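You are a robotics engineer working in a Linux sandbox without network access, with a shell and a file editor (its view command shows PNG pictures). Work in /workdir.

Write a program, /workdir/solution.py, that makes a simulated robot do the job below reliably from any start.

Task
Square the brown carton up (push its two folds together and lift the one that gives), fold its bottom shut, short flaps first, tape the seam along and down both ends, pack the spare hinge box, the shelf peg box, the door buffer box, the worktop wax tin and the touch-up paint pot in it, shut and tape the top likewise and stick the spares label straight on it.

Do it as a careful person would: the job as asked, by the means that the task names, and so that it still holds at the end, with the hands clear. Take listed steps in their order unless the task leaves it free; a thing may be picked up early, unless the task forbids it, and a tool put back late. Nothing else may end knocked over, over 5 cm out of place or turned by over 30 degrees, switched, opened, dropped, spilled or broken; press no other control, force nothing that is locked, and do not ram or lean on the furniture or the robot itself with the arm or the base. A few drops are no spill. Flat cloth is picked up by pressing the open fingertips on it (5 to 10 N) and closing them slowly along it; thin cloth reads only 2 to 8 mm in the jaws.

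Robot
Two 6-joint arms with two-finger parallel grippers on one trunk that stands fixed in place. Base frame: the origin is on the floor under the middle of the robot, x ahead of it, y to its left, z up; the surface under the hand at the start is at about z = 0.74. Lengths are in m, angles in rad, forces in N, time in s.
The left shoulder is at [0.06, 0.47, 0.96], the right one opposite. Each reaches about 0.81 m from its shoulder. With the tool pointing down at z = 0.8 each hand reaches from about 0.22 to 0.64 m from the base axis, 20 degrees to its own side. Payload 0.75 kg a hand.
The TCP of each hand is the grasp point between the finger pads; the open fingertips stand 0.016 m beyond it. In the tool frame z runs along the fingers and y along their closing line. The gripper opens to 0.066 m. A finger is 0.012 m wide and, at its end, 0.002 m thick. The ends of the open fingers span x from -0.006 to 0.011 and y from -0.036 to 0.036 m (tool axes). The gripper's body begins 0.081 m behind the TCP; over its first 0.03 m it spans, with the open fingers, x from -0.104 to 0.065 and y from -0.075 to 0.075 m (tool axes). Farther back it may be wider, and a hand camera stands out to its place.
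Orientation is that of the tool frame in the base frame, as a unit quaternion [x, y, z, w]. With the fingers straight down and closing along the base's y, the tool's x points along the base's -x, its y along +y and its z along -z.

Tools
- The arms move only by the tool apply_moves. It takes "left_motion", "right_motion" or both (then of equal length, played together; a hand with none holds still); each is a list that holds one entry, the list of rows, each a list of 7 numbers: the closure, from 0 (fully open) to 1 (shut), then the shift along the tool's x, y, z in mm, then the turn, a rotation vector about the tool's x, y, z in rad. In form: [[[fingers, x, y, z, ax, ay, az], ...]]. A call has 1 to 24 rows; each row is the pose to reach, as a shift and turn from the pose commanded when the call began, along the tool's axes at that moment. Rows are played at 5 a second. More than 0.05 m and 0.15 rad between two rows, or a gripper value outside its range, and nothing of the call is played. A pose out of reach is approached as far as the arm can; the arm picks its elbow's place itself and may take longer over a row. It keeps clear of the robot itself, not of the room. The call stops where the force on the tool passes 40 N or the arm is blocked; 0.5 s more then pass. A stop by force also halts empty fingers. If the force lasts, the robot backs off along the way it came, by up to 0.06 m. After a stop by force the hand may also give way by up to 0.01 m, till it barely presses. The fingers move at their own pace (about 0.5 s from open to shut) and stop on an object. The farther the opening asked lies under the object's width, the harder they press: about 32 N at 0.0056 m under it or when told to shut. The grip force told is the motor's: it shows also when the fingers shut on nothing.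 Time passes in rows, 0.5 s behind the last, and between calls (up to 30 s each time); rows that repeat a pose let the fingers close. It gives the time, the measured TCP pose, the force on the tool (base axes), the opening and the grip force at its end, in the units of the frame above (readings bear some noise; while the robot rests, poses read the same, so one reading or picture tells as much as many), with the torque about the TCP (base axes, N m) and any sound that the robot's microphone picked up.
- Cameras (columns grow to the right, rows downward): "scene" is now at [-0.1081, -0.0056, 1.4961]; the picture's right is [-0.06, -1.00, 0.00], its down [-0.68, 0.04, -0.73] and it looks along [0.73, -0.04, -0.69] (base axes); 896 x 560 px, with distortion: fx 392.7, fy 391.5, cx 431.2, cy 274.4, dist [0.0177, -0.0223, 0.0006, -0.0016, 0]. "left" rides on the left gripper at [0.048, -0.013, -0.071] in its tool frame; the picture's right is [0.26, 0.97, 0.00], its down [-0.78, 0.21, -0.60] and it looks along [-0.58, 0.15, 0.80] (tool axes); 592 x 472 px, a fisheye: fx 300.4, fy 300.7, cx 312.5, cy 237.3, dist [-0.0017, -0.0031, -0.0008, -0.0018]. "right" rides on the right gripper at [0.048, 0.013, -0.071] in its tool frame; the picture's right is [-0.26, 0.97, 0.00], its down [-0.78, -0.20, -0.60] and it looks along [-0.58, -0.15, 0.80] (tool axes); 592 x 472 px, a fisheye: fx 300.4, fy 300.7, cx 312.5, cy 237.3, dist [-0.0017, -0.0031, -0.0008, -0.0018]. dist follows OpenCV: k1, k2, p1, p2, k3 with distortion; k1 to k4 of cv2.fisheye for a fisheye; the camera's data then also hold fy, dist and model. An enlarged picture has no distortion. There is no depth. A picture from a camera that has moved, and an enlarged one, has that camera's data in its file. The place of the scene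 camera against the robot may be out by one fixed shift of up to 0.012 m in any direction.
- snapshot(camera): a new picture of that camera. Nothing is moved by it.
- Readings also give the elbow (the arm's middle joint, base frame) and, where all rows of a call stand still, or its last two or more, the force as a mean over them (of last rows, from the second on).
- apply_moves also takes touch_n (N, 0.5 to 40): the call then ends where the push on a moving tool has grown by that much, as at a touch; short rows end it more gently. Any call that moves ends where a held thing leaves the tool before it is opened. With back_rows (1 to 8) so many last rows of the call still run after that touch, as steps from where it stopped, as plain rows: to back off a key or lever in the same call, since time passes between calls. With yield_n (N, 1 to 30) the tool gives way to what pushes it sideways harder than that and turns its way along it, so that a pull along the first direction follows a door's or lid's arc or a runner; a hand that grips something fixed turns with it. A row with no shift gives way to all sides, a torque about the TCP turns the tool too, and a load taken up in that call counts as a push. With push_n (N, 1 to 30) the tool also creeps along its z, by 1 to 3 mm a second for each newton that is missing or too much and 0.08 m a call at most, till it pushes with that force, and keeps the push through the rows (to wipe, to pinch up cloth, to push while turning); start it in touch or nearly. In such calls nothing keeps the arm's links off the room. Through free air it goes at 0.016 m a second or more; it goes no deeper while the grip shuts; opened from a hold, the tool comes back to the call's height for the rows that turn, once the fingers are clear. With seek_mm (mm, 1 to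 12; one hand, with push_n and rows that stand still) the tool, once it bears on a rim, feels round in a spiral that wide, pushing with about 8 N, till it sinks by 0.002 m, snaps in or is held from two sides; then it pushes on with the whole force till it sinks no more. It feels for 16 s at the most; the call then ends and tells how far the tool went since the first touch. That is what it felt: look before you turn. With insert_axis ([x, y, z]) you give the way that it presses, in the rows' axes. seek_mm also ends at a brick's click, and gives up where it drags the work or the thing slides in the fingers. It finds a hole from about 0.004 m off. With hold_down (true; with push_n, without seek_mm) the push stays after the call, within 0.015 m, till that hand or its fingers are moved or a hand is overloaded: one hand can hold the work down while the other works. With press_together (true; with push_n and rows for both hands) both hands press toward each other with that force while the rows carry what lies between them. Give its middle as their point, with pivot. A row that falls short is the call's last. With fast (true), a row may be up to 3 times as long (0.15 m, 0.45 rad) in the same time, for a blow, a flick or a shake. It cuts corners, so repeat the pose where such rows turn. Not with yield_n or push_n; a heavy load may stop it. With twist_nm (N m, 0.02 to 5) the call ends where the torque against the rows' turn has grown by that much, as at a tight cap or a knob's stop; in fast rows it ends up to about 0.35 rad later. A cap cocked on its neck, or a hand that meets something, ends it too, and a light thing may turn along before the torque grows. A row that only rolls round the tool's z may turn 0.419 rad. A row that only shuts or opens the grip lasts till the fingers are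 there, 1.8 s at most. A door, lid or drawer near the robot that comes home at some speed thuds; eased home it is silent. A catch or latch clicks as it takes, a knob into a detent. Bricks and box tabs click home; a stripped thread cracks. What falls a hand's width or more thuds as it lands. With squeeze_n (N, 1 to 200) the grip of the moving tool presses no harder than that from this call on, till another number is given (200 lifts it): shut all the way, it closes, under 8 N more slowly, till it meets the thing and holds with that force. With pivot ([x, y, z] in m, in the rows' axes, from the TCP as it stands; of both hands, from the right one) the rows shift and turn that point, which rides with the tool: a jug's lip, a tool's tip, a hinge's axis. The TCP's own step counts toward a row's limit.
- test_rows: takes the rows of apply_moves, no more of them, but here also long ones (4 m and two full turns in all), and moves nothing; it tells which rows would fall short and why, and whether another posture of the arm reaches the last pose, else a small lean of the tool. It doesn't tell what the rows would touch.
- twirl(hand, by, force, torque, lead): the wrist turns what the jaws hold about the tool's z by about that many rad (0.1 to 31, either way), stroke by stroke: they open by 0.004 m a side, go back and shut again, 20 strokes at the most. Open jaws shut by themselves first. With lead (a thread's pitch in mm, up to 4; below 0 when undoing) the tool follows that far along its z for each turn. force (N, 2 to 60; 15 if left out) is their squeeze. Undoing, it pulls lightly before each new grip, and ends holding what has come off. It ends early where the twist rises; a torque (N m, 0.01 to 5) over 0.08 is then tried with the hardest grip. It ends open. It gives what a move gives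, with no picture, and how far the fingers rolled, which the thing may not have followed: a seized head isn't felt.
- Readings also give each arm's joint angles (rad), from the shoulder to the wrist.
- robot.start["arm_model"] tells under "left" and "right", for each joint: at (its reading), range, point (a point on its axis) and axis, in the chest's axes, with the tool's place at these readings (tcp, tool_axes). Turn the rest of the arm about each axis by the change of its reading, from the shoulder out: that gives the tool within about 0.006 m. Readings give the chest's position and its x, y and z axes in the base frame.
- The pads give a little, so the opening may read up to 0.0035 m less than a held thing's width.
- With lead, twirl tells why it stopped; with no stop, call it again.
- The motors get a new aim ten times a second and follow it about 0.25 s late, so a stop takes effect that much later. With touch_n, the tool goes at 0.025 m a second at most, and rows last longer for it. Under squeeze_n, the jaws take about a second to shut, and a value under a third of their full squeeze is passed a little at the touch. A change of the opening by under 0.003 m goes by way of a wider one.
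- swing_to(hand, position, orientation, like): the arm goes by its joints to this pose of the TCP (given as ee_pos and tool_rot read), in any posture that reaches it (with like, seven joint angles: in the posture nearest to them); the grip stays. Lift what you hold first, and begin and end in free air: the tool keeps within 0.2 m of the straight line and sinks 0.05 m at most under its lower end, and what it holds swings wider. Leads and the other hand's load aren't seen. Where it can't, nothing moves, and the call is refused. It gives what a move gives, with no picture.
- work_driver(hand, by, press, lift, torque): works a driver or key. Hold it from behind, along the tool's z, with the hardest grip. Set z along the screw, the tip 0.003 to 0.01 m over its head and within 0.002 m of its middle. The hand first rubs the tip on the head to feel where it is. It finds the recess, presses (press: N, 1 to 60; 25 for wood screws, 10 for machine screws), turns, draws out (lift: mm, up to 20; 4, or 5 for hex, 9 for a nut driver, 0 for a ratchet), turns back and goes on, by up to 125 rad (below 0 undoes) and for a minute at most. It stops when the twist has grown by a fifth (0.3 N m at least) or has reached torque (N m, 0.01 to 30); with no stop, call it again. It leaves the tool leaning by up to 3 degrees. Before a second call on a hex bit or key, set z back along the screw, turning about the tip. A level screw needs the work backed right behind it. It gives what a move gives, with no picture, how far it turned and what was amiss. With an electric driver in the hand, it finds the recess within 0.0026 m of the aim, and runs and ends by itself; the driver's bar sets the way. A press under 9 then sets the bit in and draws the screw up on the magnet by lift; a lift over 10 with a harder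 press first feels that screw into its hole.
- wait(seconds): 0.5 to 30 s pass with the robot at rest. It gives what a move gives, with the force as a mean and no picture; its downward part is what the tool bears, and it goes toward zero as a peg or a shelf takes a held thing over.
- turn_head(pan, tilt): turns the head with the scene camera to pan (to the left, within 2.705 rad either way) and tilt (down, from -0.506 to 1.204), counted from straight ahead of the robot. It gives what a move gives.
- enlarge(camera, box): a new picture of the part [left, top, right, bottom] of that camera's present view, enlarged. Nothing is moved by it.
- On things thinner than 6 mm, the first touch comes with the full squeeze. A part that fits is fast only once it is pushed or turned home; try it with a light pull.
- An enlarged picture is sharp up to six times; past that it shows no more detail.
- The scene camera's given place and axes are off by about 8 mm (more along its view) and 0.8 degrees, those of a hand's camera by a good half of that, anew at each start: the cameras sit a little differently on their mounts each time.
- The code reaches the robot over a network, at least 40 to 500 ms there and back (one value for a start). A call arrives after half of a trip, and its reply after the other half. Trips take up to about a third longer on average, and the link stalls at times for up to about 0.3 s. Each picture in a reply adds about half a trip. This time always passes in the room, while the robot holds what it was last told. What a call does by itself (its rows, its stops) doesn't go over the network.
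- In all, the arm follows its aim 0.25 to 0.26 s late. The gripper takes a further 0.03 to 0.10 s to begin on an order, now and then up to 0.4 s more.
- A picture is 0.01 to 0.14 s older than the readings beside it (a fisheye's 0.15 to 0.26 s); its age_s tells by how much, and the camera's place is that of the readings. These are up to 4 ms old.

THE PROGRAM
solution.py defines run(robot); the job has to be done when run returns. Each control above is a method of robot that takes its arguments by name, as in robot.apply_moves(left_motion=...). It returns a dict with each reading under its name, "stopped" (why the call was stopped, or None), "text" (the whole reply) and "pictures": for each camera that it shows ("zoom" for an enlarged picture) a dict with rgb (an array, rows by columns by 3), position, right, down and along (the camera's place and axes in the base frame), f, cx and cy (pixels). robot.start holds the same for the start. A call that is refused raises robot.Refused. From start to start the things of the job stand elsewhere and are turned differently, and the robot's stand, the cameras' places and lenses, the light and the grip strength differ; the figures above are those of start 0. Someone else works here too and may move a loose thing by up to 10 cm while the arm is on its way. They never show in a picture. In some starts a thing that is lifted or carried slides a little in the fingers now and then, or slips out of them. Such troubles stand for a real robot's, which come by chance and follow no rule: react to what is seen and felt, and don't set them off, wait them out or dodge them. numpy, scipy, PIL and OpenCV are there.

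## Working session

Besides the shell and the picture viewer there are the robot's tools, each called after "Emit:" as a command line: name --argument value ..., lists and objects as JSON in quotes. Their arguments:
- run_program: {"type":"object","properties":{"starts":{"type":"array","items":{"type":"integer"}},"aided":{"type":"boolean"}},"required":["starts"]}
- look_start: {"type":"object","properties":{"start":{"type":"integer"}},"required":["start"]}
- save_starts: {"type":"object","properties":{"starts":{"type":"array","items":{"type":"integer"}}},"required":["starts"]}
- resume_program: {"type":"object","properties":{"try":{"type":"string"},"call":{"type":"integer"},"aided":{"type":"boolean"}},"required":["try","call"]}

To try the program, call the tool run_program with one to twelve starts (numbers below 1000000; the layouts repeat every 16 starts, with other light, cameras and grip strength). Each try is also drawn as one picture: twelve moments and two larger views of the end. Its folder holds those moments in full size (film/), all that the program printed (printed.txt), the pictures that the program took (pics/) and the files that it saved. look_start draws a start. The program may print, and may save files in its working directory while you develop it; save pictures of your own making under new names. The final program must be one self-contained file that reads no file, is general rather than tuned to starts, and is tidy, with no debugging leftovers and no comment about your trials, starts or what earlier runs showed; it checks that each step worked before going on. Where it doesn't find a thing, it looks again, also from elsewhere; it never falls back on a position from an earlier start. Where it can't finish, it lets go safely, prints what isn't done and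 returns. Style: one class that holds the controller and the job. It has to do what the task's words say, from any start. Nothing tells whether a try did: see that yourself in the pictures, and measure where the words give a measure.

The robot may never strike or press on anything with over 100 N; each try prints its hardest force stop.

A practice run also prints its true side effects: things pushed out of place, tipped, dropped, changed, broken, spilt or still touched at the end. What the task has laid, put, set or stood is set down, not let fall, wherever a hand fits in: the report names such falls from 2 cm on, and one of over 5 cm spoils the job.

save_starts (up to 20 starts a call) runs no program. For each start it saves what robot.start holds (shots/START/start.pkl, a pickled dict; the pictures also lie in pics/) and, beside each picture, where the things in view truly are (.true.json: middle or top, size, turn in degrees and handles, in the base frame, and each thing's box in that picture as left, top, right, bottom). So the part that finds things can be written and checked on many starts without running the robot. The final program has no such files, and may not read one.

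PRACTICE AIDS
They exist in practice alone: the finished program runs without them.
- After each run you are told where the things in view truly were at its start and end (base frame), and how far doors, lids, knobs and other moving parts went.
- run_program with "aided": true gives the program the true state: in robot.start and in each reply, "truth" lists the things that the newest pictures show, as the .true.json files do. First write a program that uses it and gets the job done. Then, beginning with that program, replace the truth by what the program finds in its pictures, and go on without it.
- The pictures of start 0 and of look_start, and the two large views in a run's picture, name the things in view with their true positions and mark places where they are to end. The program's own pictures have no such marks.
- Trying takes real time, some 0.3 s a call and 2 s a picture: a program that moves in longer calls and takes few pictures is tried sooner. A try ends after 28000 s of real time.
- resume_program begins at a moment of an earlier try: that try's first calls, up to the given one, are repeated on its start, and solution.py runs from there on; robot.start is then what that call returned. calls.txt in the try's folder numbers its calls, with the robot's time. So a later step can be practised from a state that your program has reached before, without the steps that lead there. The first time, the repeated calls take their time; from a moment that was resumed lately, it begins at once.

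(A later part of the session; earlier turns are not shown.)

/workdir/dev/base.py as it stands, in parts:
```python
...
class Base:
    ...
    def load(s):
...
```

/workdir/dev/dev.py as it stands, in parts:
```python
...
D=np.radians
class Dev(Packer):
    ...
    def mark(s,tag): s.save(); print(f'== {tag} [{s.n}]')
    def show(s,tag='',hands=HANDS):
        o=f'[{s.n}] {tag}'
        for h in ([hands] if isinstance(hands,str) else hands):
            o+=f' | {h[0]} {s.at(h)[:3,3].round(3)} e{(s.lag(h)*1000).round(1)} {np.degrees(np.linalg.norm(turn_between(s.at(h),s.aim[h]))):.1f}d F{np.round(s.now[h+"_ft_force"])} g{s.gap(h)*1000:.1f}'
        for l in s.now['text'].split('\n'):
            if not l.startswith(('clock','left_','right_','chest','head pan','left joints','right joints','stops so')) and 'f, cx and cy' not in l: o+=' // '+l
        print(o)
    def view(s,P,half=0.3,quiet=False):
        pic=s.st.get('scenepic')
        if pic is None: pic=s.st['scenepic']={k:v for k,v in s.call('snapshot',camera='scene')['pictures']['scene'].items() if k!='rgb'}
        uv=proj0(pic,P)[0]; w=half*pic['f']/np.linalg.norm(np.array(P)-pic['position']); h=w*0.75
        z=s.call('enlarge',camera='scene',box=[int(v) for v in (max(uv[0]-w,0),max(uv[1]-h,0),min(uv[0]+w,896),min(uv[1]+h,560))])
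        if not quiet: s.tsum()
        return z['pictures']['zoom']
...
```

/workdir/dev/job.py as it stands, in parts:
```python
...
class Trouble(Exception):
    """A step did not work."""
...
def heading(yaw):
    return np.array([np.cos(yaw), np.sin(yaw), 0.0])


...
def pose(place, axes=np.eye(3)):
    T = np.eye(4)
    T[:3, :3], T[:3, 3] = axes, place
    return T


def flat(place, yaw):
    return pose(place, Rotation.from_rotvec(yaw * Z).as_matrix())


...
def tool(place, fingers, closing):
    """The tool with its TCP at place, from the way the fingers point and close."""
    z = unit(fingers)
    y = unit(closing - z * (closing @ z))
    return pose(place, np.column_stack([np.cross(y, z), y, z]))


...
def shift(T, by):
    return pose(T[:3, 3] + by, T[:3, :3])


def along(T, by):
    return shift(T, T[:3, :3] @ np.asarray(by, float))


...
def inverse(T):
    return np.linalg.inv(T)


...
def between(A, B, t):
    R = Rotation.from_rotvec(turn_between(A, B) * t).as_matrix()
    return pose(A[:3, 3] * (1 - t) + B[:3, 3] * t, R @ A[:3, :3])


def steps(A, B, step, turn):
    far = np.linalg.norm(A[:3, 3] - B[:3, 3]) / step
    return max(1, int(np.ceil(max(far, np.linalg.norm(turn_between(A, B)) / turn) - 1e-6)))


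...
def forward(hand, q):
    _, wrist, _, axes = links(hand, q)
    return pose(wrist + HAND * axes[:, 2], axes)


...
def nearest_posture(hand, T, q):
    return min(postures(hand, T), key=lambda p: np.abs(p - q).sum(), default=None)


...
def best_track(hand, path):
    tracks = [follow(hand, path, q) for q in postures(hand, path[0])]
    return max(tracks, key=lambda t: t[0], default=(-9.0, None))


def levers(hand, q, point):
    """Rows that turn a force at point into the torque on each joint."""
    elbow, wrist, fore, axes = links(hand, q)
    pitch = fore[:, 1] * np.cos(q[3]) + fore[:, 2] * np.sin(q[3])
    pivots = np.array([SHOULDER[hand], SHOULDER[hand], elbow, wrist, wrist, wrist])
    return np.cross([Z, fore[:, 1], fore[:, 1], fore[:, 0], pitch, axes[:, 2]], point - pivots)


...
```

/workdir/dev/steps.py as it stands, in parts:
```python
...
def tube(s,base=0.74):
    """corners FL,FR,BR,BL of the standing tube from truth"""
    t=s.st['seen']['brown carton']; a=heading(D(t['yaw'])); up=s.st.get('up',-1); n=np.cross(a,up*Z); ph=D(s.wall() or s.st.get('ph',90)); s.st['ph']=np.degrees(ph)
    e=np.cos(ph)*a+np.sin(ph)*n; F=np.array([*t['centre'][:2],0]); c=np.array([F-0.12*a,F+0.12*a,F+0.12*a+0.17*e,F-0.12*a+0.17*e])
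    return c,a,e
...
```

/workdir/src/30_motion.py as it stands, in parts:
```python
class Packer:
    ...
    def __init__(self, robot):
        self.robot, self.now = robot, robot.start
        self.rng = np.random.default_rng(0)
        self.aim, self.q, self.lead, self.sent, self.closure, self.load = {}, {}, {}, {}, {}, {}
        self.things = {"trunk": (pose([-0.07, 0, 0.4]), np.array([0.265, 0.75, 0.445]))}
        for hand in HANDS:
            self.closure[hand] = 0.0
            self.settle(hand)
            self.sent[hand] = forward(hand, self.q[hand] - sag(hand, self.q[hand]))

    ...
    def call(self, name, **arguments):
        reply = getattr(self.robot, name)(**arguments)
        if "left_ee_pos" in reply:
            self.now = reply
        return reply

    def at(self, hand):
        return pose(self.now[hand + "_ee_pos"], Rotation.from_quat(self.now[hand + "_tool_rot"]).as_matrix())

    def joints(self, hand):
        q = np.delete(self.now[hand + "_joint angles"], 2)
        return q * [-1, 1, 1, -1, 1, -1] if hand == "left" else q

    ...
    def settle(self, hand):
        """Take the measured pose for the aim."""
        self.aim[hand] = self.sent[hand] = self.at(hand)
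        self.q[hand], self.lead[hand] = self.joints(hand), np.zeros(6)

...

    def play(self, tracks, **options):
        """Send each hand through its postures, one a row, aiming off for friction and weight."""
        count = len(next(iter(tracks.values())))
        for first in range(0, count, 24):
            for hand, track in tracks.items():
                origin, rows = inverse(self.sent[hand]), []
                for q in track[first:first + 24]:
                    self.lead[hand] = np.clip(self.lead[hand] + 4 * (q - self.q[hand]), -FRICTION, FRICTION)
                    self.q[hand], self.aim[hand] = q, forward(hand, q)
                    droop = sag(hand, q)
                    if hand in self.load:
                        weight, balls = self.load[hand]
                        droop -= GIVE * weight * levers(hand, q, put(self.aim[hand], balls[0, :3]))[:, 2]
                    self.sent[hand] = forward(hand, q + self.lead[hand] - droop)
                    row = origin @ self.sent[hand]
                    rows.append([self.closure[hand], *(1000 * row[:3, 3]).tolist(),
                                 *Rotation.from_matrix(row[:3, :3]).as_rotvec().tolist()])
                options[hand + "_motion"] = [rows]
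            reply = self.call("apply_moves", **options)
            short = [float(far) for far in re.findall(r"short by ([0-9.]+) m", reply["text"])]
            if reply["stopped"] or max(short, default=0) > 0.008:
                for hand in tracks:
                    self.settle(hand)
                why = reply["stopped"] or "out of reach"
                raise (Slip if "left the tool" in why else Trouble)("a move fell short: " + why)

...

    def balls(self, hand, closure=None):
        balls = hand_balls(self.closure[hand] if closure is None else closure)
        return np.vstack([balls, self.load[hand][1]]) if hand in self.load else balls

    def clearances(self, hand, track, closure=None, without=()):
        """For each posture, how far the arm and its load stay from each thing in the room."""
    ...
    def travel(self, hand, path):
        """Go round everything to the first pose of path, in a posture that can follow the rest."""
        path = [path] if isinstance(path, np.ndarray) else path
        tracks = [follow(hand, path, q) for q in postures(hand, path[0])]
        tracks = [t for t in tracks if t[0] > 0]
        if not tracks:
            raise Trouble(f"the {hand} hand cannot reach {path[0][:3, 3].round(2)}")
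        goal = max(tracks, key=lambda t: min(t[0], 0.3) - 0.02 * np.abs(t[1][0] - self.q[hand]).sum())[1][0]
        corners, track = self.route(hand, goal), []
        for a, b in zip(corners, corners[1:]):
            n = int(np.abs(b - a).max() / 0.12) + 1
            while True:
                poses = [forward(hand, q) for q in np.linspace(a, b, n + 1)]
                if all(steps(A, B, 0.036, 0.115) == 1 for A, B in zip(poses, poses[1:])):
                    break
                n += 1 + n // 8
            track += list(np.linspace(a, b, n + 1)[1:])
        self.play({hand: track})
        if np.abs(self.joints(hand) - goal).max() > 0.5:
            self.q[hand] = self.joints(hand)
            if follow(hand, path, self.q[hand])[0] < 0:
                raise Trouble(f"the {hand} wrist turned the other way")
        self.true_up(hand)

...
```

```bash
cd /workdir; python3 - <<'E'
p='src/30_motion.py'; t=open(p).read()
i=t.index('    def play('); j=t.index('    def balls(')
t=t[:i]+'''    def command(self, hand, q, force):
        """What to send for a posture, aiming off for friction, weight and the force to be given."""
        self.lead[hand] = np.clip(self.lead[hand] + 4 * (q - self.q[hand]), -FRICTION, FRICTION)
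        self.q[hand], self.aim[hand], self.push[hand] = q, forward(hand, q), force
        torque = levers(hand, q, put(self.aim[hand], self.nose[hand])) @ force
        if hand in self.load:
            weight, balls = self.load[hand]
            torque += weight * levers(hand, q, put(self.aim[hand], balls[0, :3]))[:, 2]
        return forward(hand, q + self.lead[hand] - sag(hand, q) + GIVE * torque)

    def play(self, tracks, **options):
        """Send each hand through its postures and forces, one a row."""
        poses = {hand: [self.sent[hand]] for hand in tracks}
        for row in zip(*tracks.values()):
            goals = {hand: self.command(hand, *entry) for hand, entry in zip(tracks, row)}
            n = max(steps(poses[hand][-1], T, 0.048, 0.145) for hand, T in goals.items())
            for hand, T in goals.items():
                poses[hand] += [between(poses[hand][-1], T, i / n) for i in range(1, n + 1)]
        for first in range(1, len(poses[hand]), 24):
            for hand, sent in poses.items():
                rows = inverse(self.sent[hand]) @ np.array(sent[first:first + 24])
                options[hand + "_motion"] = [np.c_[np.full(len(rows), self.closure[hand]), 1000 * rows[:, :3, 3],
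                                                   Rotation.from_matrix(rows[:, :3, :3]).as_rotvec()].tolist()]
                self.sent[hand] = sent[first + len(rows) - 1]
            reply = self.call("apply_moves", **options)
            short = [float(far) for far in re.findall(r"short by ([0-9.]+) m", reply["text"])]
            if reply["stopped"] or max(short, default=0) > 0.008:
                for hand in tracks:
                    self.settle(hand)
                why = reply["stopped"] or "out of reach"
                raise (Slip if "left the tool" in why else Trouble)("a move fell short: " + why)

    def move(self, paths, step=0.03, turn=0.1, rest=0, push=None, **options):
        """Straight moves through the poses given for each hand, the hands in step.

        push gives, for a hand, the force that it is to bear on the work with: one for all poses or one for each.
        """
        paths = {h: [p] if isinstance(p, np.ndarray) else list(p) for h, p in paths.items()}
        forces = {h: np.broadcast_to((push or {}).get(h, 0.0), (len(p), 3)) for h, p in paths.items()}
        tracks, last = {h: [(self.q[h], self.push[h])] for h in paths}, dict(self.aim)
        for k, leg in enumerate(zip(*paths.values())):
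            n = max(max(steps(last[h], T, step, turn), int(np.linalg.norm(forces[h][k] - tracks[h][-1][1]) / 3))
                    for h, T in zip(paths, leg))
            for hand, T in zip(paths, leg):
                before = tracks[hand][-1][1]
                for t in np.arange(1, n + 1) / n:
                    q = nearest_posture(hand, between(last[hand], T, t), tracks[hand][-1][0])
                    if q is None or (q < Q_MIN).any() or (q > Q_MAX).any():
                        raise Trouble(f"the {hand} hand cannot reach {T[:3, 3].round(2)}")
                    tracks[hand].append((q, before + t * (forces[hand][k] - before)))
                last[hand] = T
        self.play({h: t[1:] + t[-1:] * rest for h, t in tracks.items()}, **options)

    def go(self, hand, path, push=0.0, **options):
        self.move({hand: path}, push={hand: push}, **options)

    def by(self, hand, offset, **options):
        self.go(hand, shift(self.aim[hand], offset), **options)

    def grip(self, closure, *hands, **options):
        self.closure.update({hand: float(closure) for hand in hands})
        self.play({hand: [(self.q[hand], self.push[hand])] * 3 for hand in hands}, **options)

'''+t[j:]
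t=t.replace("self.play({hand: track})","self.play({hand: [(q, np.zeros(3)) for q in track]})")
t=t.replace("self.q[hand], self.lead[hand] = self.joints(hand), np.zeros(6)","self.q[hand], self.lead[hand], self.push[hand] = self.joints(hand), np.zeros(6), np.zeros(3)")
t=t.replace("        self.things = {","        self.push, self.nose = {}, {hand: TIP * Z for hand in HANDS}\n        self.things = {")
open(p,'w').write(t)
E
cat >> dev/steps.py <<'E'
ROLLER=np.array([0.142,-0.051,0.0]); GRIP=tool([-0.078,-0.017,-0.004],[np.cos(D(27)),0,-np.sin(D(27))],Y)
GUN=np.array([[0.02,0,-0.004,0.03],[0.036,0.01,0,0.058],[0.142,-0.051,0.012,0.017],[0.142,-0.051,-0.012,0.017],[0.1,-0.03,0,0.03],[-0.14,-0.017,0,0.02]])
def gunat(P,pitch,fwd):
    u=np.cos(pitch)*fwd-np.sin(pitch)*Z; v=np.sin(pitch)*fwd+np.cos(pitch)*Z
    return along(pose(P,np.column_stack([u,v,np.cross(u,v)])),-ROLLER)@GRIP
def takegun(s,G):
    T=G@GRIP; s.grip(0,'right'); s.things.pop('blue tape gun',None); s.travel('right',[shift(T,0.1*Z),T])
    s.go('right',shift(T,0.04*Z)); s.go('right',T,step=0.01); s.grip(1,'right')
    s.load['right']=(4.5,np.c_[put(inverse(GRIP),GUN[:,:3]),GUN[:,3]]); s.nose['right']=put(inverse(GRIP),ROLLER); s.by('right',0.2*Z,step=0.02)
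def roller(s): return put(s.at('right'),s.nose['right'])
def holdpose(p,f,el): return tip(p,f*np.cos(D(el))-Z*np.sin(D(el)),np.cross(Z,f))
E
cat > solution.py <<'E'
import sys; sys.path.insert(0,'/workdir/dev')
from steps import *
def run(robot):
    s=Dev(robot,('047',240)); V=[0.45,-0.2,0.9]
    c,a,e=tube(s); n=np.cross(a,-Z); O=c.mean(axis=0)+0.931*Z; f=-a
    for k in ('flapF','flapB'): s.things.pop(k)
    s.things['carton']=(flat(O-0.095*Z,np.arctan2(f[1],f[0])),np.array([0.12,0.085,0.095]))
    s.go('right',shift(s.aim['right'],0.006*Z)); s.by('left',0.09*Z-0.02*n); s.grip(0,'left'); s.view(V,0.25)
    L=holdpose(O-0.068*f+0.005*n+0.008*Z,heading(D(-78)),32); P=[shift(L,0.07*Z),L]
    print('# left',best_track('left',P)[0],s.clearances('left',best_track('left',P)[1]).min(axis=0)[-2:])
    s.travel('left',P); s.go('left',L,step=0.008,push=-12*Z); s.show('hold'); s.view(V,0.25)
    s.by('right',0.08*Z); s.view(V,0.25); s.show('held','left'); s.mark('held')
    G=flat([0.546,-0.595,0.769],D(-8)); takegun(s,G); s.show('gun','right'); s.mark('gun')
    for p in (60,65,70,75,80):
        W=[gunat(O+0.145*f+0.06*Z,D(p),f),gunat(O+0.145*f-0.05*Z,D(p),f),gunat(O+0.132*f+0.012*Z,D(p),f),gunat(O+0.012*Z,D(48),f),gunat(O-0.132*f+0.012*Z,D(48),f),gunat(O-0.132*f-0.05*Z,D(48),f),gunat(O-0.132*f-0.05*Z,D(70),f)]
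        r,tr=best_track('right',W); print('#',p,r,None if tr is None else len(tr))
E
python3 dev/dry.py 13 r
```

```text
   T[244] wall 88.1 | bot L90.0 R90.0 F85.4 B90.3 | top B-1.7 | ([0.433, -0.104, 0.876], -147.0, 90)

 print('# left',best_track('left',P)[0],s.clearances('left',best_track('left',P)[1]).min(axis=0)[-2:])
  File "/workdir/dev/job.py", line 330, in clearances
    points, radii = arm_balls(hand, np.atleast_2d(track), self.balls(hand, closure))
  File "/workdir/dev/job.py", line 205, in arm_balls
    elbow, wrist, _, axes = links(hand, q)
  File "/workdir/dev/job.py", line 118, in links
    upper = Rotation.from_euler("ZY", q[..., :2]).as_matrix()
  File "scipy/spatial/transform/_rotation.pyx", line 1428, in scipy.spatial.transform._rotation.Rotation.from_euler
  File "scipy/spatial/transform/_rotation.pyx", line 541, in scipy.spatial.transform._rotation._format_angles
ValueError: Expected `angles` to be at most 2-dimensional with width equal to number of axes specified, got (1, 1) for shape
```

```bash
cd /workdir; sed -i 's/O-0.068\*f+0.005\*n+0.008\*Z,heading(D(-78)),32); P=\[shift(L,0.07\*Z),L\]/O-0.05*f+0.008*n+0.008*Z,heading(D(-72)),29); P=[shift(L,0.07*Z-0.02*n),L]/' solution.py; python3 dev/dry.py 13 r
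```

```text
dry ok 256 0.2 s
# left 0.058378464095692084 [-0.0012  0.0089]
# 60 -9.0 None
# 65 -9.0 None
# 70 -9.0 None
# 75 -9.0 None
# 80 -9.0 None
```

```bash
cd /workdir; cat > dev/scan2.py <<'E'
from steps import *
def tapepath(O,f,pf=66,down=0.075):
    g=lambda x,h,p: gunat(O+x*f+h*Z,D(p),f)
    return [g(0.15,0.03,pf),g(0.145,-0.055,pf),g(0.132,0.012,pf),g(0,0.012,pf),g(-0.09,0.012,55),g(-0.132,0.012,47),g(-0.132,-down,47),g(-0.132,-down,68)]
if __name__=='__main__':
  for yaw in (15,25,35,45,55,65):
    f=heading(D(yaw)); n=np.cross(f,Z); print('yaw',yaw,' cols y=-0.26..-0.08')
    for x in (0.34,0.37,0.40,0.43,0.46):
        row=''
        for y in np.arange(-0.26,-0.07,0.03):
            r=min(best_track('right',tapepath(np.array([x,y,z]),f))[0] for z in (0.931,0.848))
            l=1
            for z in (0.931,0.848):
                p=np.array([x,y,z])-0.07*f; d=np.arctan2(*(p-SHOULDER['left'])[1::-1])
                l=min(l,best_track('left',[holdpose(p+0.05*Z,heading(d),30),holdpose(p,heading(d),30)])[0])
            row+=f' {max(r,-.99):5.2f}/{max(l,-.99):5.2f}'
        print(x,row)
E
cd dev; python3 scan2.py
```

```text
yaw 15  cols y=-0.26..-0.08
0.34  -0.99/-0.06 -0.99/ 0.22 -0.99/ 0.33 -0.99/ 0.42 -0.99/ 0.50 -0.99/ 0.57 -0.99/ 0.63
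0.37  -0.99/-0.99 -0.99/ 0.18 -0.99/ 0.30 -0.99/ 0.39 -0.99/ 0.47 -0.99/ 0.54 -0.99/ 0.61
0.4  -0.27/-0.99 -0.99/ 0.13 -0.99/ 0.26 -0.99/ 0.36 -0.99/ 0.44 -0.99/ 0.51 -0.99/ 0.58
0.43   0.21/-0.99  0.16/-0.99  0.10/ 0.21 -0.99/ 0.32 -0.99/ 0.40 -0.99/ 0.48 -0.99/ 0.55
0.46   0.17/-0.99 -0.01/-0.99 -0.99/ 0.15 -0.99/ 0.27 -0.99/ 0.36 -0.99/ 0.44 -0.99/ 0.51
yaw 25  cols y=-0.26..-0.08
0.34  -0.99/-0.99 -0.99/ 0.16 -0.99/ 0.29 -0.99/ 0.38 -0.99/ 0.47 -0.99/ 0.54 -0.99/ 0.61
0.37  -0.34/-0.99  0.19/ 0.11 -0.03/ 0.25  0.07/ 0.35  0.01/ 0.44 -0.99/ 0.51 -0.99/ 0.58
0.4   0.22/-0.99  0.20/-0.99  0.22/ 0.21  0.22/ 0.32 -0.08/ 0.40 -0.99/ 0.48 -0.99/ 0.55
0.43   0.25/-0.99  0.21/-0.99  0.02/ 0.15 -0.99/ 0.27 -0.99/ 0.37 -0.99/ 0.45 -0.99/ 0.52
0.46  -0.99/-0.99 -0.99/-0.99 -0.99/-0.01 -0.99/ 0.22 -0.99/ 0.32 -0.99/ 0.41 -0.99/ 0.48
yaw 35  cols y=-0.26..-0.08
0.34  -0.27/-0.99 -0.23/ 0.08  0.03/ 0.24  0.20/ 0.35  0.22/ 0.43  0.20/ 0.51 -0.99/ 0.58
0.37  -0.03/-0.99  0.10/-0.99  0.23/ 0.20  0.22/ 0.31  0.13/ 0.40 -0.99/ 0.48 -0.99/ 0.55
0.4   0.17/-0.99  0.29/-0.99  0.21/ 0.15 -0.06/ 0.27 -0.99/ 0.37 -0.99/ 0.45 -0.99/ 0.52
0.43   0.16/-0.99 -0.06/-0.99 -0.99/ 0.00 -0.99/ 0.22 -0.99/ 0.33 -0.99/ 0.41 -0.99/ 0.49
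0.46  -0.99/-0.99 -0.99/-0.99 -0.99/-0.99 -0.99/ 0.16 -0.99/ 0.28 -0.99/ 0.37 -0.99/ 0.45
yaw 45  cols y=-0.26..-0.08
0.34  -0.09/-0.99 -0.03/-0.99  0.08/ 0.19  0.27/ 0.31  0.25/ 0.40 -0.13/ 0.48 -0.99/ 0.55
0.37   0.05/-0.99  0.12/-0.99  0.24/ 0.14  0.17/ 0.27 -0.99/ 0.37 -0.99/ 0.45 -0.99/ 0.52
0.4   0.16/-0.99  0.20/-0.99 -0.04/ 0.00 -0.99/ 0.22 -0.99/ 0.33 -0.99/ 0.42 -0.99/ 0.49
0.43  -0.99/-0.99 -0.99/-0.99 -0.99/-0.99 -0.99/ 0.17 -0.99/ 0.28 -0.99/ 0.38 -0.99/ 0.45
0.46  -0.99/-0.99 -0.99/-0.99 -0.99/-0.99 -0.99/ 0.07 -0.99/ 0.23 -0.99/ 0.33 -0.99/ 0.41
yaw 55  cols y=-0.26..-0.08
0.34  -0.01/-0.99  0.04/-0.99  0.11/ 0.14  0.22/ 0.27  0.04/ 0.37 -0.99/ 0.45 -0.99/ 0.52
0.37   0.07/-0.99  0.12/-0.99  0.20/ 0.01 -0.99/ 0.23 -0.99/ 0.33 -0.99/ 0.42 -0.99/ 0.49
0.4   0.13/-0.99 -0.01/-0.99 -0.99/-0.99 -0.99/ 0.17 -0.99/ 0.29 -0.99/ 0.38 -0.99/ 0.46
0.43  -0.99/-0.99 -0.99/-0.99 -0.99/-0.99 -0.99/ 0.11 -0.99/ 0.24 -0.99/ 0.34 -0.99/ 0.42
0.46  -0.99/-0.99 -0.99/-0.99 -0.99/-0.99 -0.99/-0.99 -0.99/ 0.18 -0.99/ 0.29 -0.99/ 0.38
yaw 65  cols y=-0.26..-0.08
0.34   0.00/-0.99  0.05/-0.99  0.11/ 0.03  0.14/ 0.23 -0.99/ 0.34 -0.99/ 0.42 -0.99/ 0.50
0.37   0.05/-0.99  0.10/-0.99 -0.00/-0.99 -0.99/ 0.18 -0.99/ 0.30 -0.99/ 0.39 -0.99/ 0.47
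0.4   0.04/-0.99 -0.99/-0.99 -0.99/-0.99 -0.99/ 0.12 -0.99/ 0.25 -0.99/ 0.35 -0.99/ 0.43
0.43  -0.99/-0.99 -0.99/-0.99 -0.99/-0.99 -0.99/-0.99 -0.99/ 0.19 -0.99/ 0.30 -0.99/ 0.39
0.46  -0.99/-0.99 -0.99/-0.99 -0.99/-0.99 -0.99/-0.99 -0.99/ 0.12 -0.99/ 0.25 -0.99/ 0.34
```

```bash
cd /workdir; python3 - <<'E'
t=open('dev/scan2.py').read()
t=t.replace("[g(0.15,0.03,pf),g(0.145,-0.055,pf),g(0.132,0.012,pf),g(0,0.012,pf),g(-0.09,0.012,55)","[g(0.15,0.03,50),g(0.15,-0.055,pf),g(0.132,-0.025,pf-6),g(0.132,0.012,50),g(0,0.012,60),g(-0.09,0.012,55)")
t=t.replace("(15,25,35,45,55,65)","(15,25,35,45)").replace("(0.34,0.37,0.40,0.43,0.46)","(0.37,0.40,0.43,0.46,0.49)")
open('dev/scan2.py','w').write(t)
E
cd dev; python3 scan2.py; python3 layouts.py
```

```text
yaw 15  cols y=-0.26..-0.08
0.37  -0.99/-0.99 -0.99/ 0.18 -0.99/ 0.30 -0.99/ 0.39 -0.99/ 0.47 -0.99/ 0.54 -0.99/ 0.61
0.4  -0.27/-0.99 -0.99/ 0.13 -0.99/ 0.26 -0.99/ 0.36 -0.99/ 0.44 -0.99/ 0.51 -0.99/ 0.58
0.43   0.21/-0.99  0.16/-0.99  0.10/ 0.21 -0.99/ 0.32 -0.99/ 0.40 -0.99/ 0.48 -0.99/ 0.55
0.46   0.24/-0.99  0.27/-0.99  0.26/ 0.15  0.04/ 0.27 -0.99/ 0.36 -0.99/ 0.44 -0.99/ 0.51
0.49   0.29/-0.99  0.32/-0.99  0.30/-0.07  0.14/ 0.21 -0.99/ 0.31 -0.99/ 0.40 -0.99/ 0.47
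yaw 25  cols y=-0.26..-0.08
0.37  -0.34/-0.99  0.19/ 0.11 -0.03/ 0.25  0.07/ 0.35  0.01/ 0.44 -0.99/ 0.51 -0.99/ 0.58
0.4   0.22/-0.99  0.20/-0.99  0.22/ 0.21  0.25/ 0.32  0.21/ 0.40  0.05/ 0.48 -0.07/ 0.55
0.43   0.25/-0.99  0.24/-0.99  0.25/ 0.15  0.28/ 0.27  0.33/ 0.37  0.24/ 0.45 -0.99/ 0.52
0.46   0.30/-0.99  0.29/-0.99  0.30/-0.01  0.30/ 0.22  0.09/ 0.32 -0.99/ 0.41 -0.99/ 0.48
0.49   0.35/-0.99  0.25/-0.99  0.08/-0.99 -0.99/ 0.15 -0.99/ 0.27 -0.99/ 0.36 -0.99/ 0.44
yaw 35  cols y=-0.26..-0.08
0.37  -0.03/-0.99  0.10/-0.99  0.23/ 0.20  0.22/ 0.31  0.24/ 0.40  0.28/ 0.48  0.34/ 0.55
0.4   0.17/-0.99  0.29/-0.99  0.27/ 0.15  0.27/ 0.27  0.29/ 0.37  0.32/ 0.45  0.09/ 0.52
0.43   0.32/-0.99  0.35/-0.99  0.33/ 0.00  0.33/ 0.22  0.25/ 0.33 -0.07/ 0.41 -0.99/ 0.49
0.46   0.43/-0.99  0.40/-0.99  0.27/-0.99  0.07/ 0.16 -0.99/ 0.28 -0.99/ 0.37 -0.99/ 0.45
0.49   0.18/-0.99 -0.01/-0.99 -0.99/-0.99 -0.99/ 0.01 -0.99/ 0.22 -0.99/ 0.32 -0.99/ 0.40
yaw 45  cols y=-0.26..-0.08
0.37   0.05/-0.99  0.12/-0.99  0.24/ 0.14  0.32/ 0.27  0.32/ 0.37  0.33/ 0.45  0.22/ 0.52
0.4   0.16/-0.99  0.24/-0.99  0.35/ 0.00  0.39/ 0.22  0.37/ 0.33  0.15/ 0.42 -0.99/ 0.49
0.43   0.25/-0.99  0.33/-0.99  0.42/-0.99  0.26/ 0.17 -0.01/ 0.28 -0.99/ 0.38 -0.99/ 0.45
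0.46   0.32/-0.99  0.25/-0.99  0.06/-0.99 -0.99/ 0.07 -0.99/ 0.23 -0.99/ 0.33 -0.99/ 0.41
0.49  -0.99/-0.99 -0.99/-0.99 -0.99/-0.99 -0.99/-0.99 -0.99/ 0.16 -0.99/ 0.27 -0.99/ 0.36
```

View /workdir/tmp/m.png

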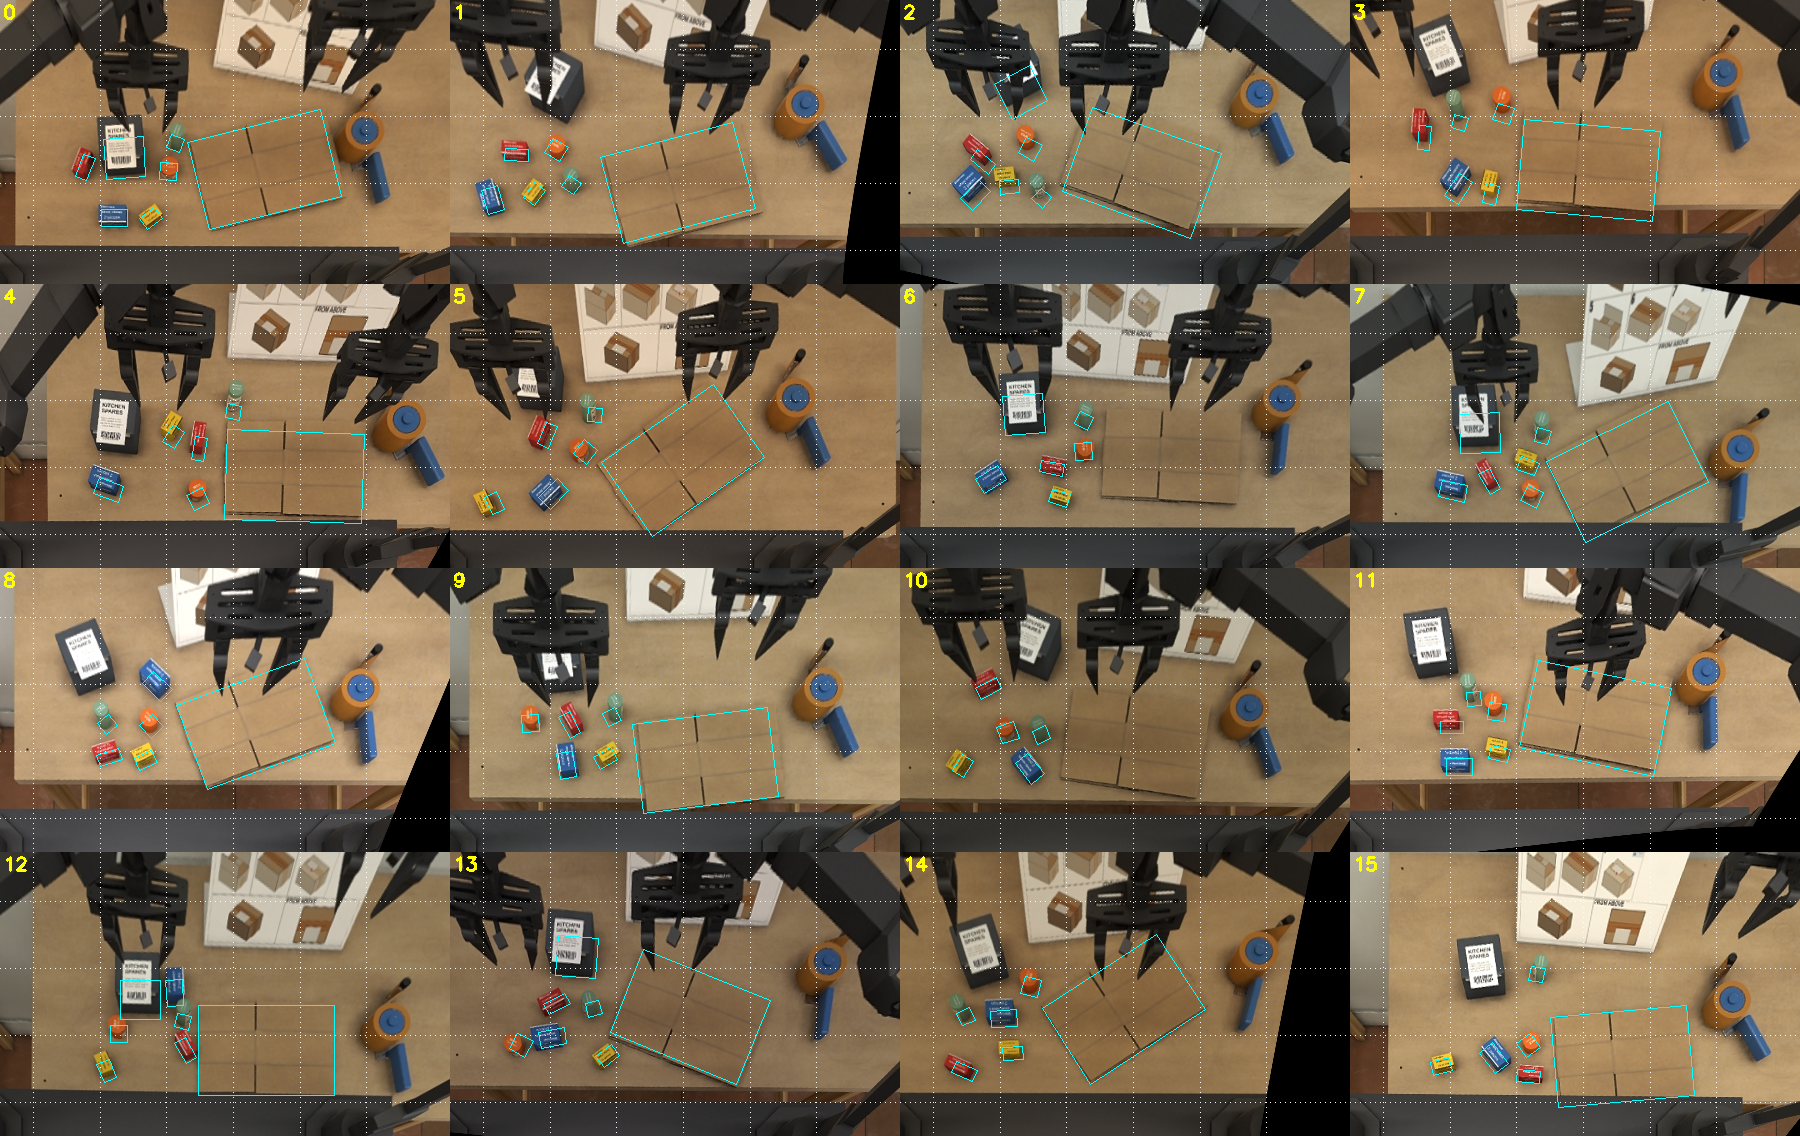

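```bash
cd /workdir; cat > solution.py <<'E'
import sys; sys.path.insert(0,'/workdir/dev')
from steps import *
def geo(s):
    c,a,e=tube(s); n=np.cross(a,-Z); O=c.mean(axis=0)+0.931*Z; f=-a
    s.things['carton']=(flat(O-0.095*Z,np.arctan2(f[1],f[0])),np.array([0.12,0.085,0.095])); return O,f,n
def run(robot):
    s=Dev(robot,('047',240)); V=[0.43,-0.17,0.9]
    for k in ('flapF','flapB'): s.things.pop(k)
    s.by('right',0.007*Z); d=np.array([-0.05,0.005,0])
    s.move({h:shift(s.aim[h],d) for h in HANDS},step=0.008); s.view(V,0.25); O,f,n=geo(s); print('#',O)
    s.by('left',0.09*Z-0.02*n); s.grip(0,'left'); s.view(V,0.25); O,f,n=geo(s)
    L=holdpose(O-0.062*f+0.006*n+0.008*Z,heading(D(-79)),30); P=[shift(L,0.07*Z-0.01*n),L]
    s.by('right',0.03*f,step=0.008)
    s.travel('left',P); s.go('left',L,step=0.008,push=-11*Z); s.show('hold'); s.view(V,0.25)
    s.by('right',0.08*Z); s.view(V,0.25); s.show('held','left'); s.mark('held')
    G=flat([0.546,-0.595,0.769],D(-8)); takegun(s,G); s.show('gun','right'); s.mark('gun')
E
python3 dev/dry.py 13 r
```

```text
   T[243] wall 88.1 | bot L90.0 R90.0 F85.4 B90.3 | top B-1.7 | ([0.433, -0.104, 0.876], -147.0, 90)
# [ 0.4769 -0.1768  0.931 ]
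   T[246] wall 88.1 | bot L90.0 R90.0 F85.4 B90.3 | top B-1.7 | ([0.433, -0.104, 0.876], -147.0, 90)

Traceback (most recent call last):
  File "/workdir/dev/dry.py", line 37, in <module>
    with contextlib.redirect_stdout(o): runpy.run_path('/workdir/solution.py')['run'](m)
  File "/workdir/solution.py", line 14, in run
    s.travel('left',P); s.go('left',L,step=0.008,push=-11*Z); s.show('hold'); s.view(V,0.25)
  File "/workdir/dev/job.py", line 378, in travel
    raise Trouble(f"the {hand} hand cannot reach {path[0][:3, 3].round(2)}")
job.Trouble: the left hand cannot reach [ 0.42 -0.19  1.02]

# [ 0.4769 -0.1768  0.931 ]
```

Emit:
resume_program --try "047_start13" --call 240 --aided true

```text
start 13: the program ran to its end; ended at 600 s after 19 calls; force stops 0; side effects: spares carton back bottom is still touched; spares carton front bottom is still touched; spares gun is still touched; picture: runs/048_start13/film.png
truly, at the start (base frame, m): brown carton middle [0.487, -0.142, 0.742], turned -112.0 degrees; spare hinge box middle [0.392, 0.192, 0.757], turned 100.0 degrees; brown carton inside top [0.445, -0.126, 0.828], turned -112.0 degrees; shelf peg box middle [0.338, 0.027, 0.753], turned -52.0 degrees; door buffer box middle [0.494, 0.179, 0.755], turned -62.0 degrees; worktop wax tin middle [0.37, 0.286, 0.753], turned -118.0 degrees; touch-up paint pot middle [0.48, 0.069, 0.765], turned -167.0 degrees; spares label middle [0.609, 0.121, 0.815], turned -94.0 degrees; brown carton left bottom flap middle [0.416, -0.076, 0.749], turned to 0.0 degrees (shut 90.0, open 0.0); brown carton front bottom flap middle [0.399, -0.107, 0.742], turned to 0.0 degrees (shut 90.0, open 0.0); brown carton back bottom flap middle [0.337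, -0.265, 0.752], turned to 0.0 degrees (shut 90.0, open 0.0); brown carton left wall middle [0.499, -0.109, 0.749], turned to 2.0 degrees (shut 90.0, open 0.0); label feeder middle [0.635, 0.119, 0.777], turned -94.0 degrees; brown carton back wall middle [0.424, -0.3, 0.752], turned to 178.0 degrees (shut 90.0, open 0.0); brown carton left top flap middle [0.583, -0.143, 0.749], turned to 0.0 degrees (shut 90.0, open 0.0); brown carton front top flap middle [0.574, -0.177, 0.742], turned to 0.0 degrees (shut 90.0, open 0.0)
truly, at the end (base frame, m): brown carton middle [0.411, -0.066, 0.875], turned -151.0 degrees; spare hinge box middle [0.392, 0.192, 0.757], turned 100.0 degrees; brown carton inside top [0.452, -0.142, 0.92], turned -151.0 degrees; shelf peg box middle [0.338, 0.027, 0.753], turned -52.0 degrees; door buffer box middle [0.494, 0.179, 0.755], turned -62.0 degrees; worktop wax tin middle [0.37, 0.286, 0.753], turned -118.0 degrees; touch-up paint pot middle [0.479, 0.074, 0.765], turned -164.0 degrees; spares label middle [0.609, 0.121, 0.815], turned -94.0 degrees; brown carton right bottom flap middle [0.383, -0.181, 0.923], turned to 90.0 degrees (shut 90.0, open 0.0); brown carton right wall middle [0.345, -0.202, 0.876], turned to 89.1 degrees (shut 90.0, open 0.0); brown carton back bottom flap middle [0.471, -0.182, 0.927], turned to 90.3 degrees (shut 90.0, open 0.0); blue tape gun middle [0.545, -0.594, 0.967], turned -8.0 degrees; brown carton front bottom flap middle [0.431, -0.103, 0.933], turned to 80.9 degrees (shut 90.0, open 0.0); brown carton back wall middle [0.492, -0.22, 0.876], turned to 90.9 degrees (shut 90.0, open 0.0); brown carton right top flap middle [0.345, -0.202, 0.786], turned to 0.6 degrees (shut 90.0, open 0.0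); brown carton left bottom flap middle [0.52, -0.105, 0.923], turned to 90.0 degrees (shut 90.0, open 0.0)
truly, parts that move: brown carton left bottom flap turns from 90 (shut) to 0 (open) degrees: 0 at the start, 0 to 91.6 on the way, 90 at the end; brown carton front bottom flap turns from 90 (shut) to 0 (open) degrees: 0 at the start, -0.8 to 90.2 on the way, 80.9 at the end; brown carton back bottom flap turns from 90 (shut) to 0 (open) degrees: 0 at the start, -1.3 to 90.3 on the way, 90.3 at the end; brown carton left wall turns from 90 (shut) to 0 (open) degrees: 2 at the start, 2 to 89.2 on the way, 89.1 at the end; brown carton back wall turns from 90 (shut) to 0 (open) degrees: 178 at the start, 90.8 to 178 on the way, 90.9 at the end; brown carton left top flap turns from 90 (shut) to 0 (open) degrees: 0 at the start, -0.8 to 0 on the way, -0.8 at the end; brown carton front top flap turns from 90 (shut) to 0 (open) degrees: 0 at the start, 0 to 8.2 on the way, 8.2 at the end; brown carton right bottom flap turns from 90 (shut) to 0 (open) degrees: 89.8 at the start, 89.8 to 90 on the way, 90 at the end
   T[243] wall 87.7 | bot L90.0 R90.0 F90.2 B90.3 | top F8.2 | ([0.402, -0.093, 0.876], -151.0, 90)
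# [ 0.4402 -0.1689  0.931 ]
   T[246] wall 87.7 | bot L90.0 R90.0 F49.8 B90.3 | top R0.6 B-2.9 | ([0.402, -0.092, 0.876], -151.0, 90)
[249] hold | l [ 0.386 -0.185  0.946] e[ 0.2  4.8 -0.9] 0.7d F[-1. -0. 12.] g65.9 | r [ 0.461 -0.182  0.95 ] e[-2.5  9.4  9.4] 1.4d F[-4. -3. 10.] g0.1
   T[250] wall 89.1 | bot L90.0 R90.0 F80.8 B90.3 | top R0.6 | ([0.411, -0.066, 0.875], -151.0, 90)
   T[252] wall 89.1 | bot L90.0 R90.0 F80.9 B90.3 | top R0.6 | ([0.411, -0.066, 0.875], -151.0, 90)
[252] held | l [ 0.386 -0.185  0.946] e[-0.   4.5 -0.8] 0.6d F[ 0. -0. 12.] g65.9
== held [252]
[259] gun | r [ 0.465 -0.604  0.963] e[-1.  -3.3 -2.3] 0.7d F[-1. -0. -6.] g21.9
== gun [259]
```

```bash
cd /workdir; python3 dev/mont.py last -4 4 400
```

```text
/workdir/runs/048_start13 4 (1600, 251)
```

View /workdir/tmp/m.png

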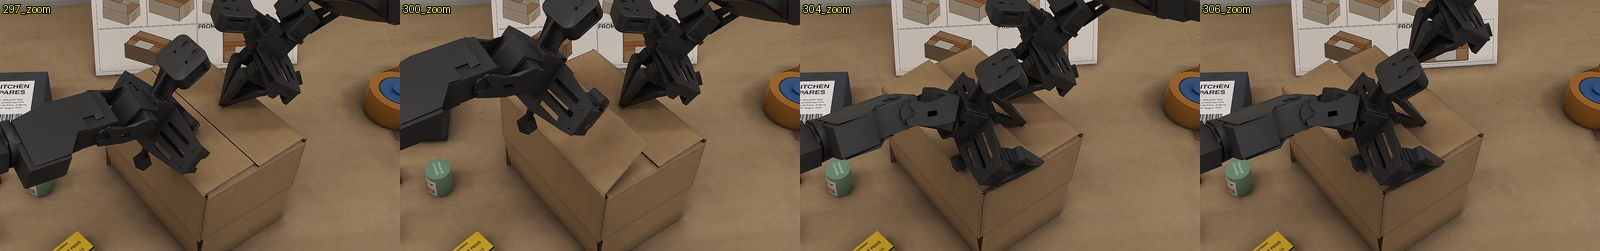

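```bash
cd /workdir; cat >> dev/steps.py <<'E'
def geo(s,top=0.931):
    c,a,e=tube(s); n=np.cross(a,-Z); O=c.mean(axis=0)+top*Z; f=-a
    s.things['carton']=(flat(O-0.095*Z,np.arctan2(f[1],f[0])),np.array([0.12,0.085,0.095])); return O,f,n
def rshow(s,tag,O,f):
    d=(roller(s)-O)*1000; n=np.cross(f,Z); F=np.array(s.now['right_ft_force'])
    print(f'[{s.n}] {tag} roller {d@f:.0f} {d@n:.0f} {d[2]:.0f} F {F@f:.0f} {F@n:.0f} {F[2]:.0f}', s.now['text'].split('\n')[-1][:150] if 'sound' in s.now['text'] or 'heard' in s.now['text'] else '')
E
cat > solution.py <<'E'
import sys; sys.path.insert(0,'/workdir/dev')
from steps import *
def run(robot):
    s=Dev(robot,('048',259)); V=[0.47,-0.14,0.95]; s.view(V,0.25); O,f,n=geo(s)
    g=lambda x,h,p: gunat(O+x*f+h*Z,D(p),f)
    W=[g(0.15,0.03,50),g(0.15,-0.05,66),g(0.132,-0.05,66),g(0.132,-0.025,60),g(0.132,0,52),g(0.1285,0.0085,52),g(0.12,0.012,52),g(0.07,0.012,56),g(0.02,0.012,60)]
    push=[0*f,0*f,-5*f,-5*f,-5*f,-4*f-4*Z,-8*Z,-8*Z,-8*Z]
    s.travel('right',W+[g(-0.132,0.012,47),g(-0.132,-0.075,47),g(-0.132,-0.075,68)]); rshow(s,'over',O,f); s.view(V,0.25)
    for k in range(1,9):
        s.go('right',W[k],step=0.006,push=push[k]); rshow(s,k,O,f)
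        if k in (2,4,6,7,8): s.view(V,0.25)
    print([l for l in s.now['text'].split('\n') if not l.startswith(('left_','right_'))])
E
python3 dev/dry.py 13 r
```

```text
dry ok 275 0.2 s
```

Emit:
resume_program --try "048_start13" --call 259 --aided true

```text
start 13: the program ran to its end; ended at 622 s after 16 calls; force stops 0; side effects: spares carton back bottom is still touched; spares carton front bottom is still touched; spares gun is still touched; picture: runs/049_start13/film.png
truly, at the start (base frame, m): brown carton middle [0.487, -0.142, 0.742], turned -112.0 degrees; spare hinge box middle [0.392, 0.192, 0.757], turned 100.0 degrees; brown carton inside top [0.445, -0.126, 0.828], turned -112.0 degrees; shelf peg box middle [0.338, 0.027, 0.753], turned -52.0 degrees; door buffer box middle [0.494, 0.179, 0.755], turned -62.0 degrees; worktop wax tin middle [0.37, 0.286, 0.753], turned -118.0 degrees; touch-up paint pot middle [0.48, 0.069, 0.765], turned -167.0 degrees; spares label middle [0.609, 0.121, 0.815], turned -94.0 degrees; brown carton left bottom flap middle [0.416, -0.076, 0.749], turned to 0.0 degrees (shut 90.0, open 0.0); brown carton front bottom flap middle [0.399, -0.107, 0.742], turned to 0.0 degrees (shut 90.0, open 0.0); brown carton back bottom flap middle [0.337, -0.265, 0.752], turned to 0.0 degrees (shut 90.0, open 0.0); brown carton left wall middle [0.499, -0.109, 0.749], turned to 2.0 degrees (shut 90.0, open 0.0); label feeder middle [0.635, 0.119, 0.777], turned -94.0 degrees; brown carton back wall middle [0.424, -0.3, 0.752], turned to 178.0 degrees (shut 90.0, open 0.0); brown carton left top flap middle [0.583, -0.143, 0.749], turned to 0.0 degrees (shut 90.0, open 0.0); brown carton front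 top flap middle [0.574, -0.177, 0.742], turned to 0.0 degrees (shut 90.0, open 0.0)
truly, at the end (base frame, m): brown carton middle [0.388, -0.089, 0.876], turned -158.0 degrees; spare hinge box middle [0.392, 0.192, 0.757], turned 100.0 degrees; brown carton inside top [0.421, -0.169, 0.921], turned -158.0 degrees; shelf peg box middle [0.338, 0.027, 0.753], turned -52.0 degrees; door buffer box middle [0.494, 0.179, 0.755], turned -62.0 degrees; worktop wax tin middle [0.37, 0.286, 0.753], turned -118.0 degrees; touch-up paint pot middle [0.479, 0.074, 0.765], turned -164.0 degrees; spares label middle [0.609, 0.121, 0.815], turned -94.0 degrees; brown carton right bottom flap middle [0.35, -0.197, 0.923], turned to 90.4 degrees (shut 90.0, open 0.0); brown carton right wall middle [0.31, -0.214, 0.876], turned to 91.6 degrees (shut 90.0, open 0.0); brown carton front bottom flap middle [0.404, -0.128, 0.933], turned to 82.4 degrees (shut 90.0, open 0.0); brown carton back bottom flap middle [0.442, -0.208, 0.927], turned to 90.3 degrees (shut 90.0, open 0.0); blue tape gun middle [0.459, -0.157, 1.084], turned 10.0 degrees; brown carton back wall middle [0.458, -0.248, 0.876], turned to 88.4 degrees (shut 90.0, open 0.0); brown carton right top flap middle [0.311, -0.214, 0.786], turned to 0.6 degrees (shut 90.0, open 0.0); brown carton front top flap middle [0.389, -0.091, 0.783], turned to 2.7 degrees (shut 90.0, open 0.0)
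truly, parts that move: brown carton left bottom flap turns from 90 (shut) to 0 (open) degrees: 0 at the start, 0 to 90.3 on the way, 90.3 at the end; brown carton front bottom flap turns from 90 (shut) to 0 (open) degrees: 0 at the start, 0 to 90.2 on the way, 82.4 at the end; brown carton back bottom flap turns from 90 (shut) to 0 (open) degrees: 0 at the start, 0 to 90.3 on the way, 90.3 at the end; brown carton left wall turns from 90 (shut) to 0 (open) degrees: 2 at the start, 2 to 2 on the way, 2 at the end; brown carton back wall turns from 90 (shut) to 0 (open) degrees: 178 at the start, 88.4 to 178 on the way, 88.4 at the end; brown carton left top flap turns from 90 (shut) to 0 (open) degrees: 0 at the start, 0 to 0 on the way, 0 at the end; brown carton front top flap turns from 90 (shut) to 0 (open) degrees: 0 at the start, 0 to 10.4 on the way, 2.7 at the end; brown carton right bottom flap turns from 90 (shut) to 0 (open) degrees: 90 at the start, 89.9 to 90.4 on the way, 90.4 at the end
   T[260] wall 89.1 | bot L90.0 R90.0 F80.9 B90.3 | top R0.6 | ([0.411, -0.066, 0.875], -151.0, 90)
[261] over roller 148 -2 25 F -2 0 -4 
   T[262] wall 89.1 | bot L90.0 R90.0 F80.9 B90.3 | top R0.6 | ([0.411, -0.066, 0.875], -151.0, 90)
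[263] 1 roller 153 1 -48 F -5 1 -6 
[264] 2 roller 132 1 -57 F 12 -0 -1 
   T[265] wall 89.1 | bot L90.0 R90.0 F81.0 B90.3 | top R0.6 | ([0.407, -0.067, 0.876], -150.0, 90)
[266] 3 roller 128 1 -34 F 8 -0 -2 
[267] 4 roller 127 1 -11 F 6 -1 -2 
   T[268] wall 89.0 | bot L90.0 R90.0 F81.0 B90.3 | top R0.6 | ([0.407, -0.067, 0.876], -150.0, 90)
[269] 5 roller 122 1 -11 F 5 -2 -5 
[270] 6 roller 117 3 -8 F 10 -1 -2 
   T[271] wall 89.0 | bot L90.0 R90.0 F81.2 B90.3 | top R0.6 | ([0.406, -0.069, 0.878], -151.0, 90)
[272] 7 roller 78 7 1 F 14 1 -3 
   T[273] wall 89.4 | bot L90.0 R90.0 F81.9 B90.3 | top R0.6 | ([0.392, -0.081, 0.878], -155.0, 90)
[274] 8 roller 16 1 2 F 3 0 1 
   T[275] wall 91.6 | bot R90.4 F82.4 B90.3 | top R0.6 B-0.8 | ([0.388, -0.089, 0.876], -158.0, 90)
['clock: 621.4', "right joints allow a turn about the tool's z of: [1.571, -4.363]", 'chest position: [-0.0003, -0.0001, 0.9599]', 'chest axes: [[1.0, 0.0, 0.0003], [0.0, 1.0, 0.0], [-0.0003, 0.0, 1.0]]', 'head pan, tilt: [-0.124, 0.757]']
```

```bash
cd /workdir; python3 dev/mont.py last -6 3 560
```

```text
/workdir/runs/049_start13 6 (1680, 702)
```

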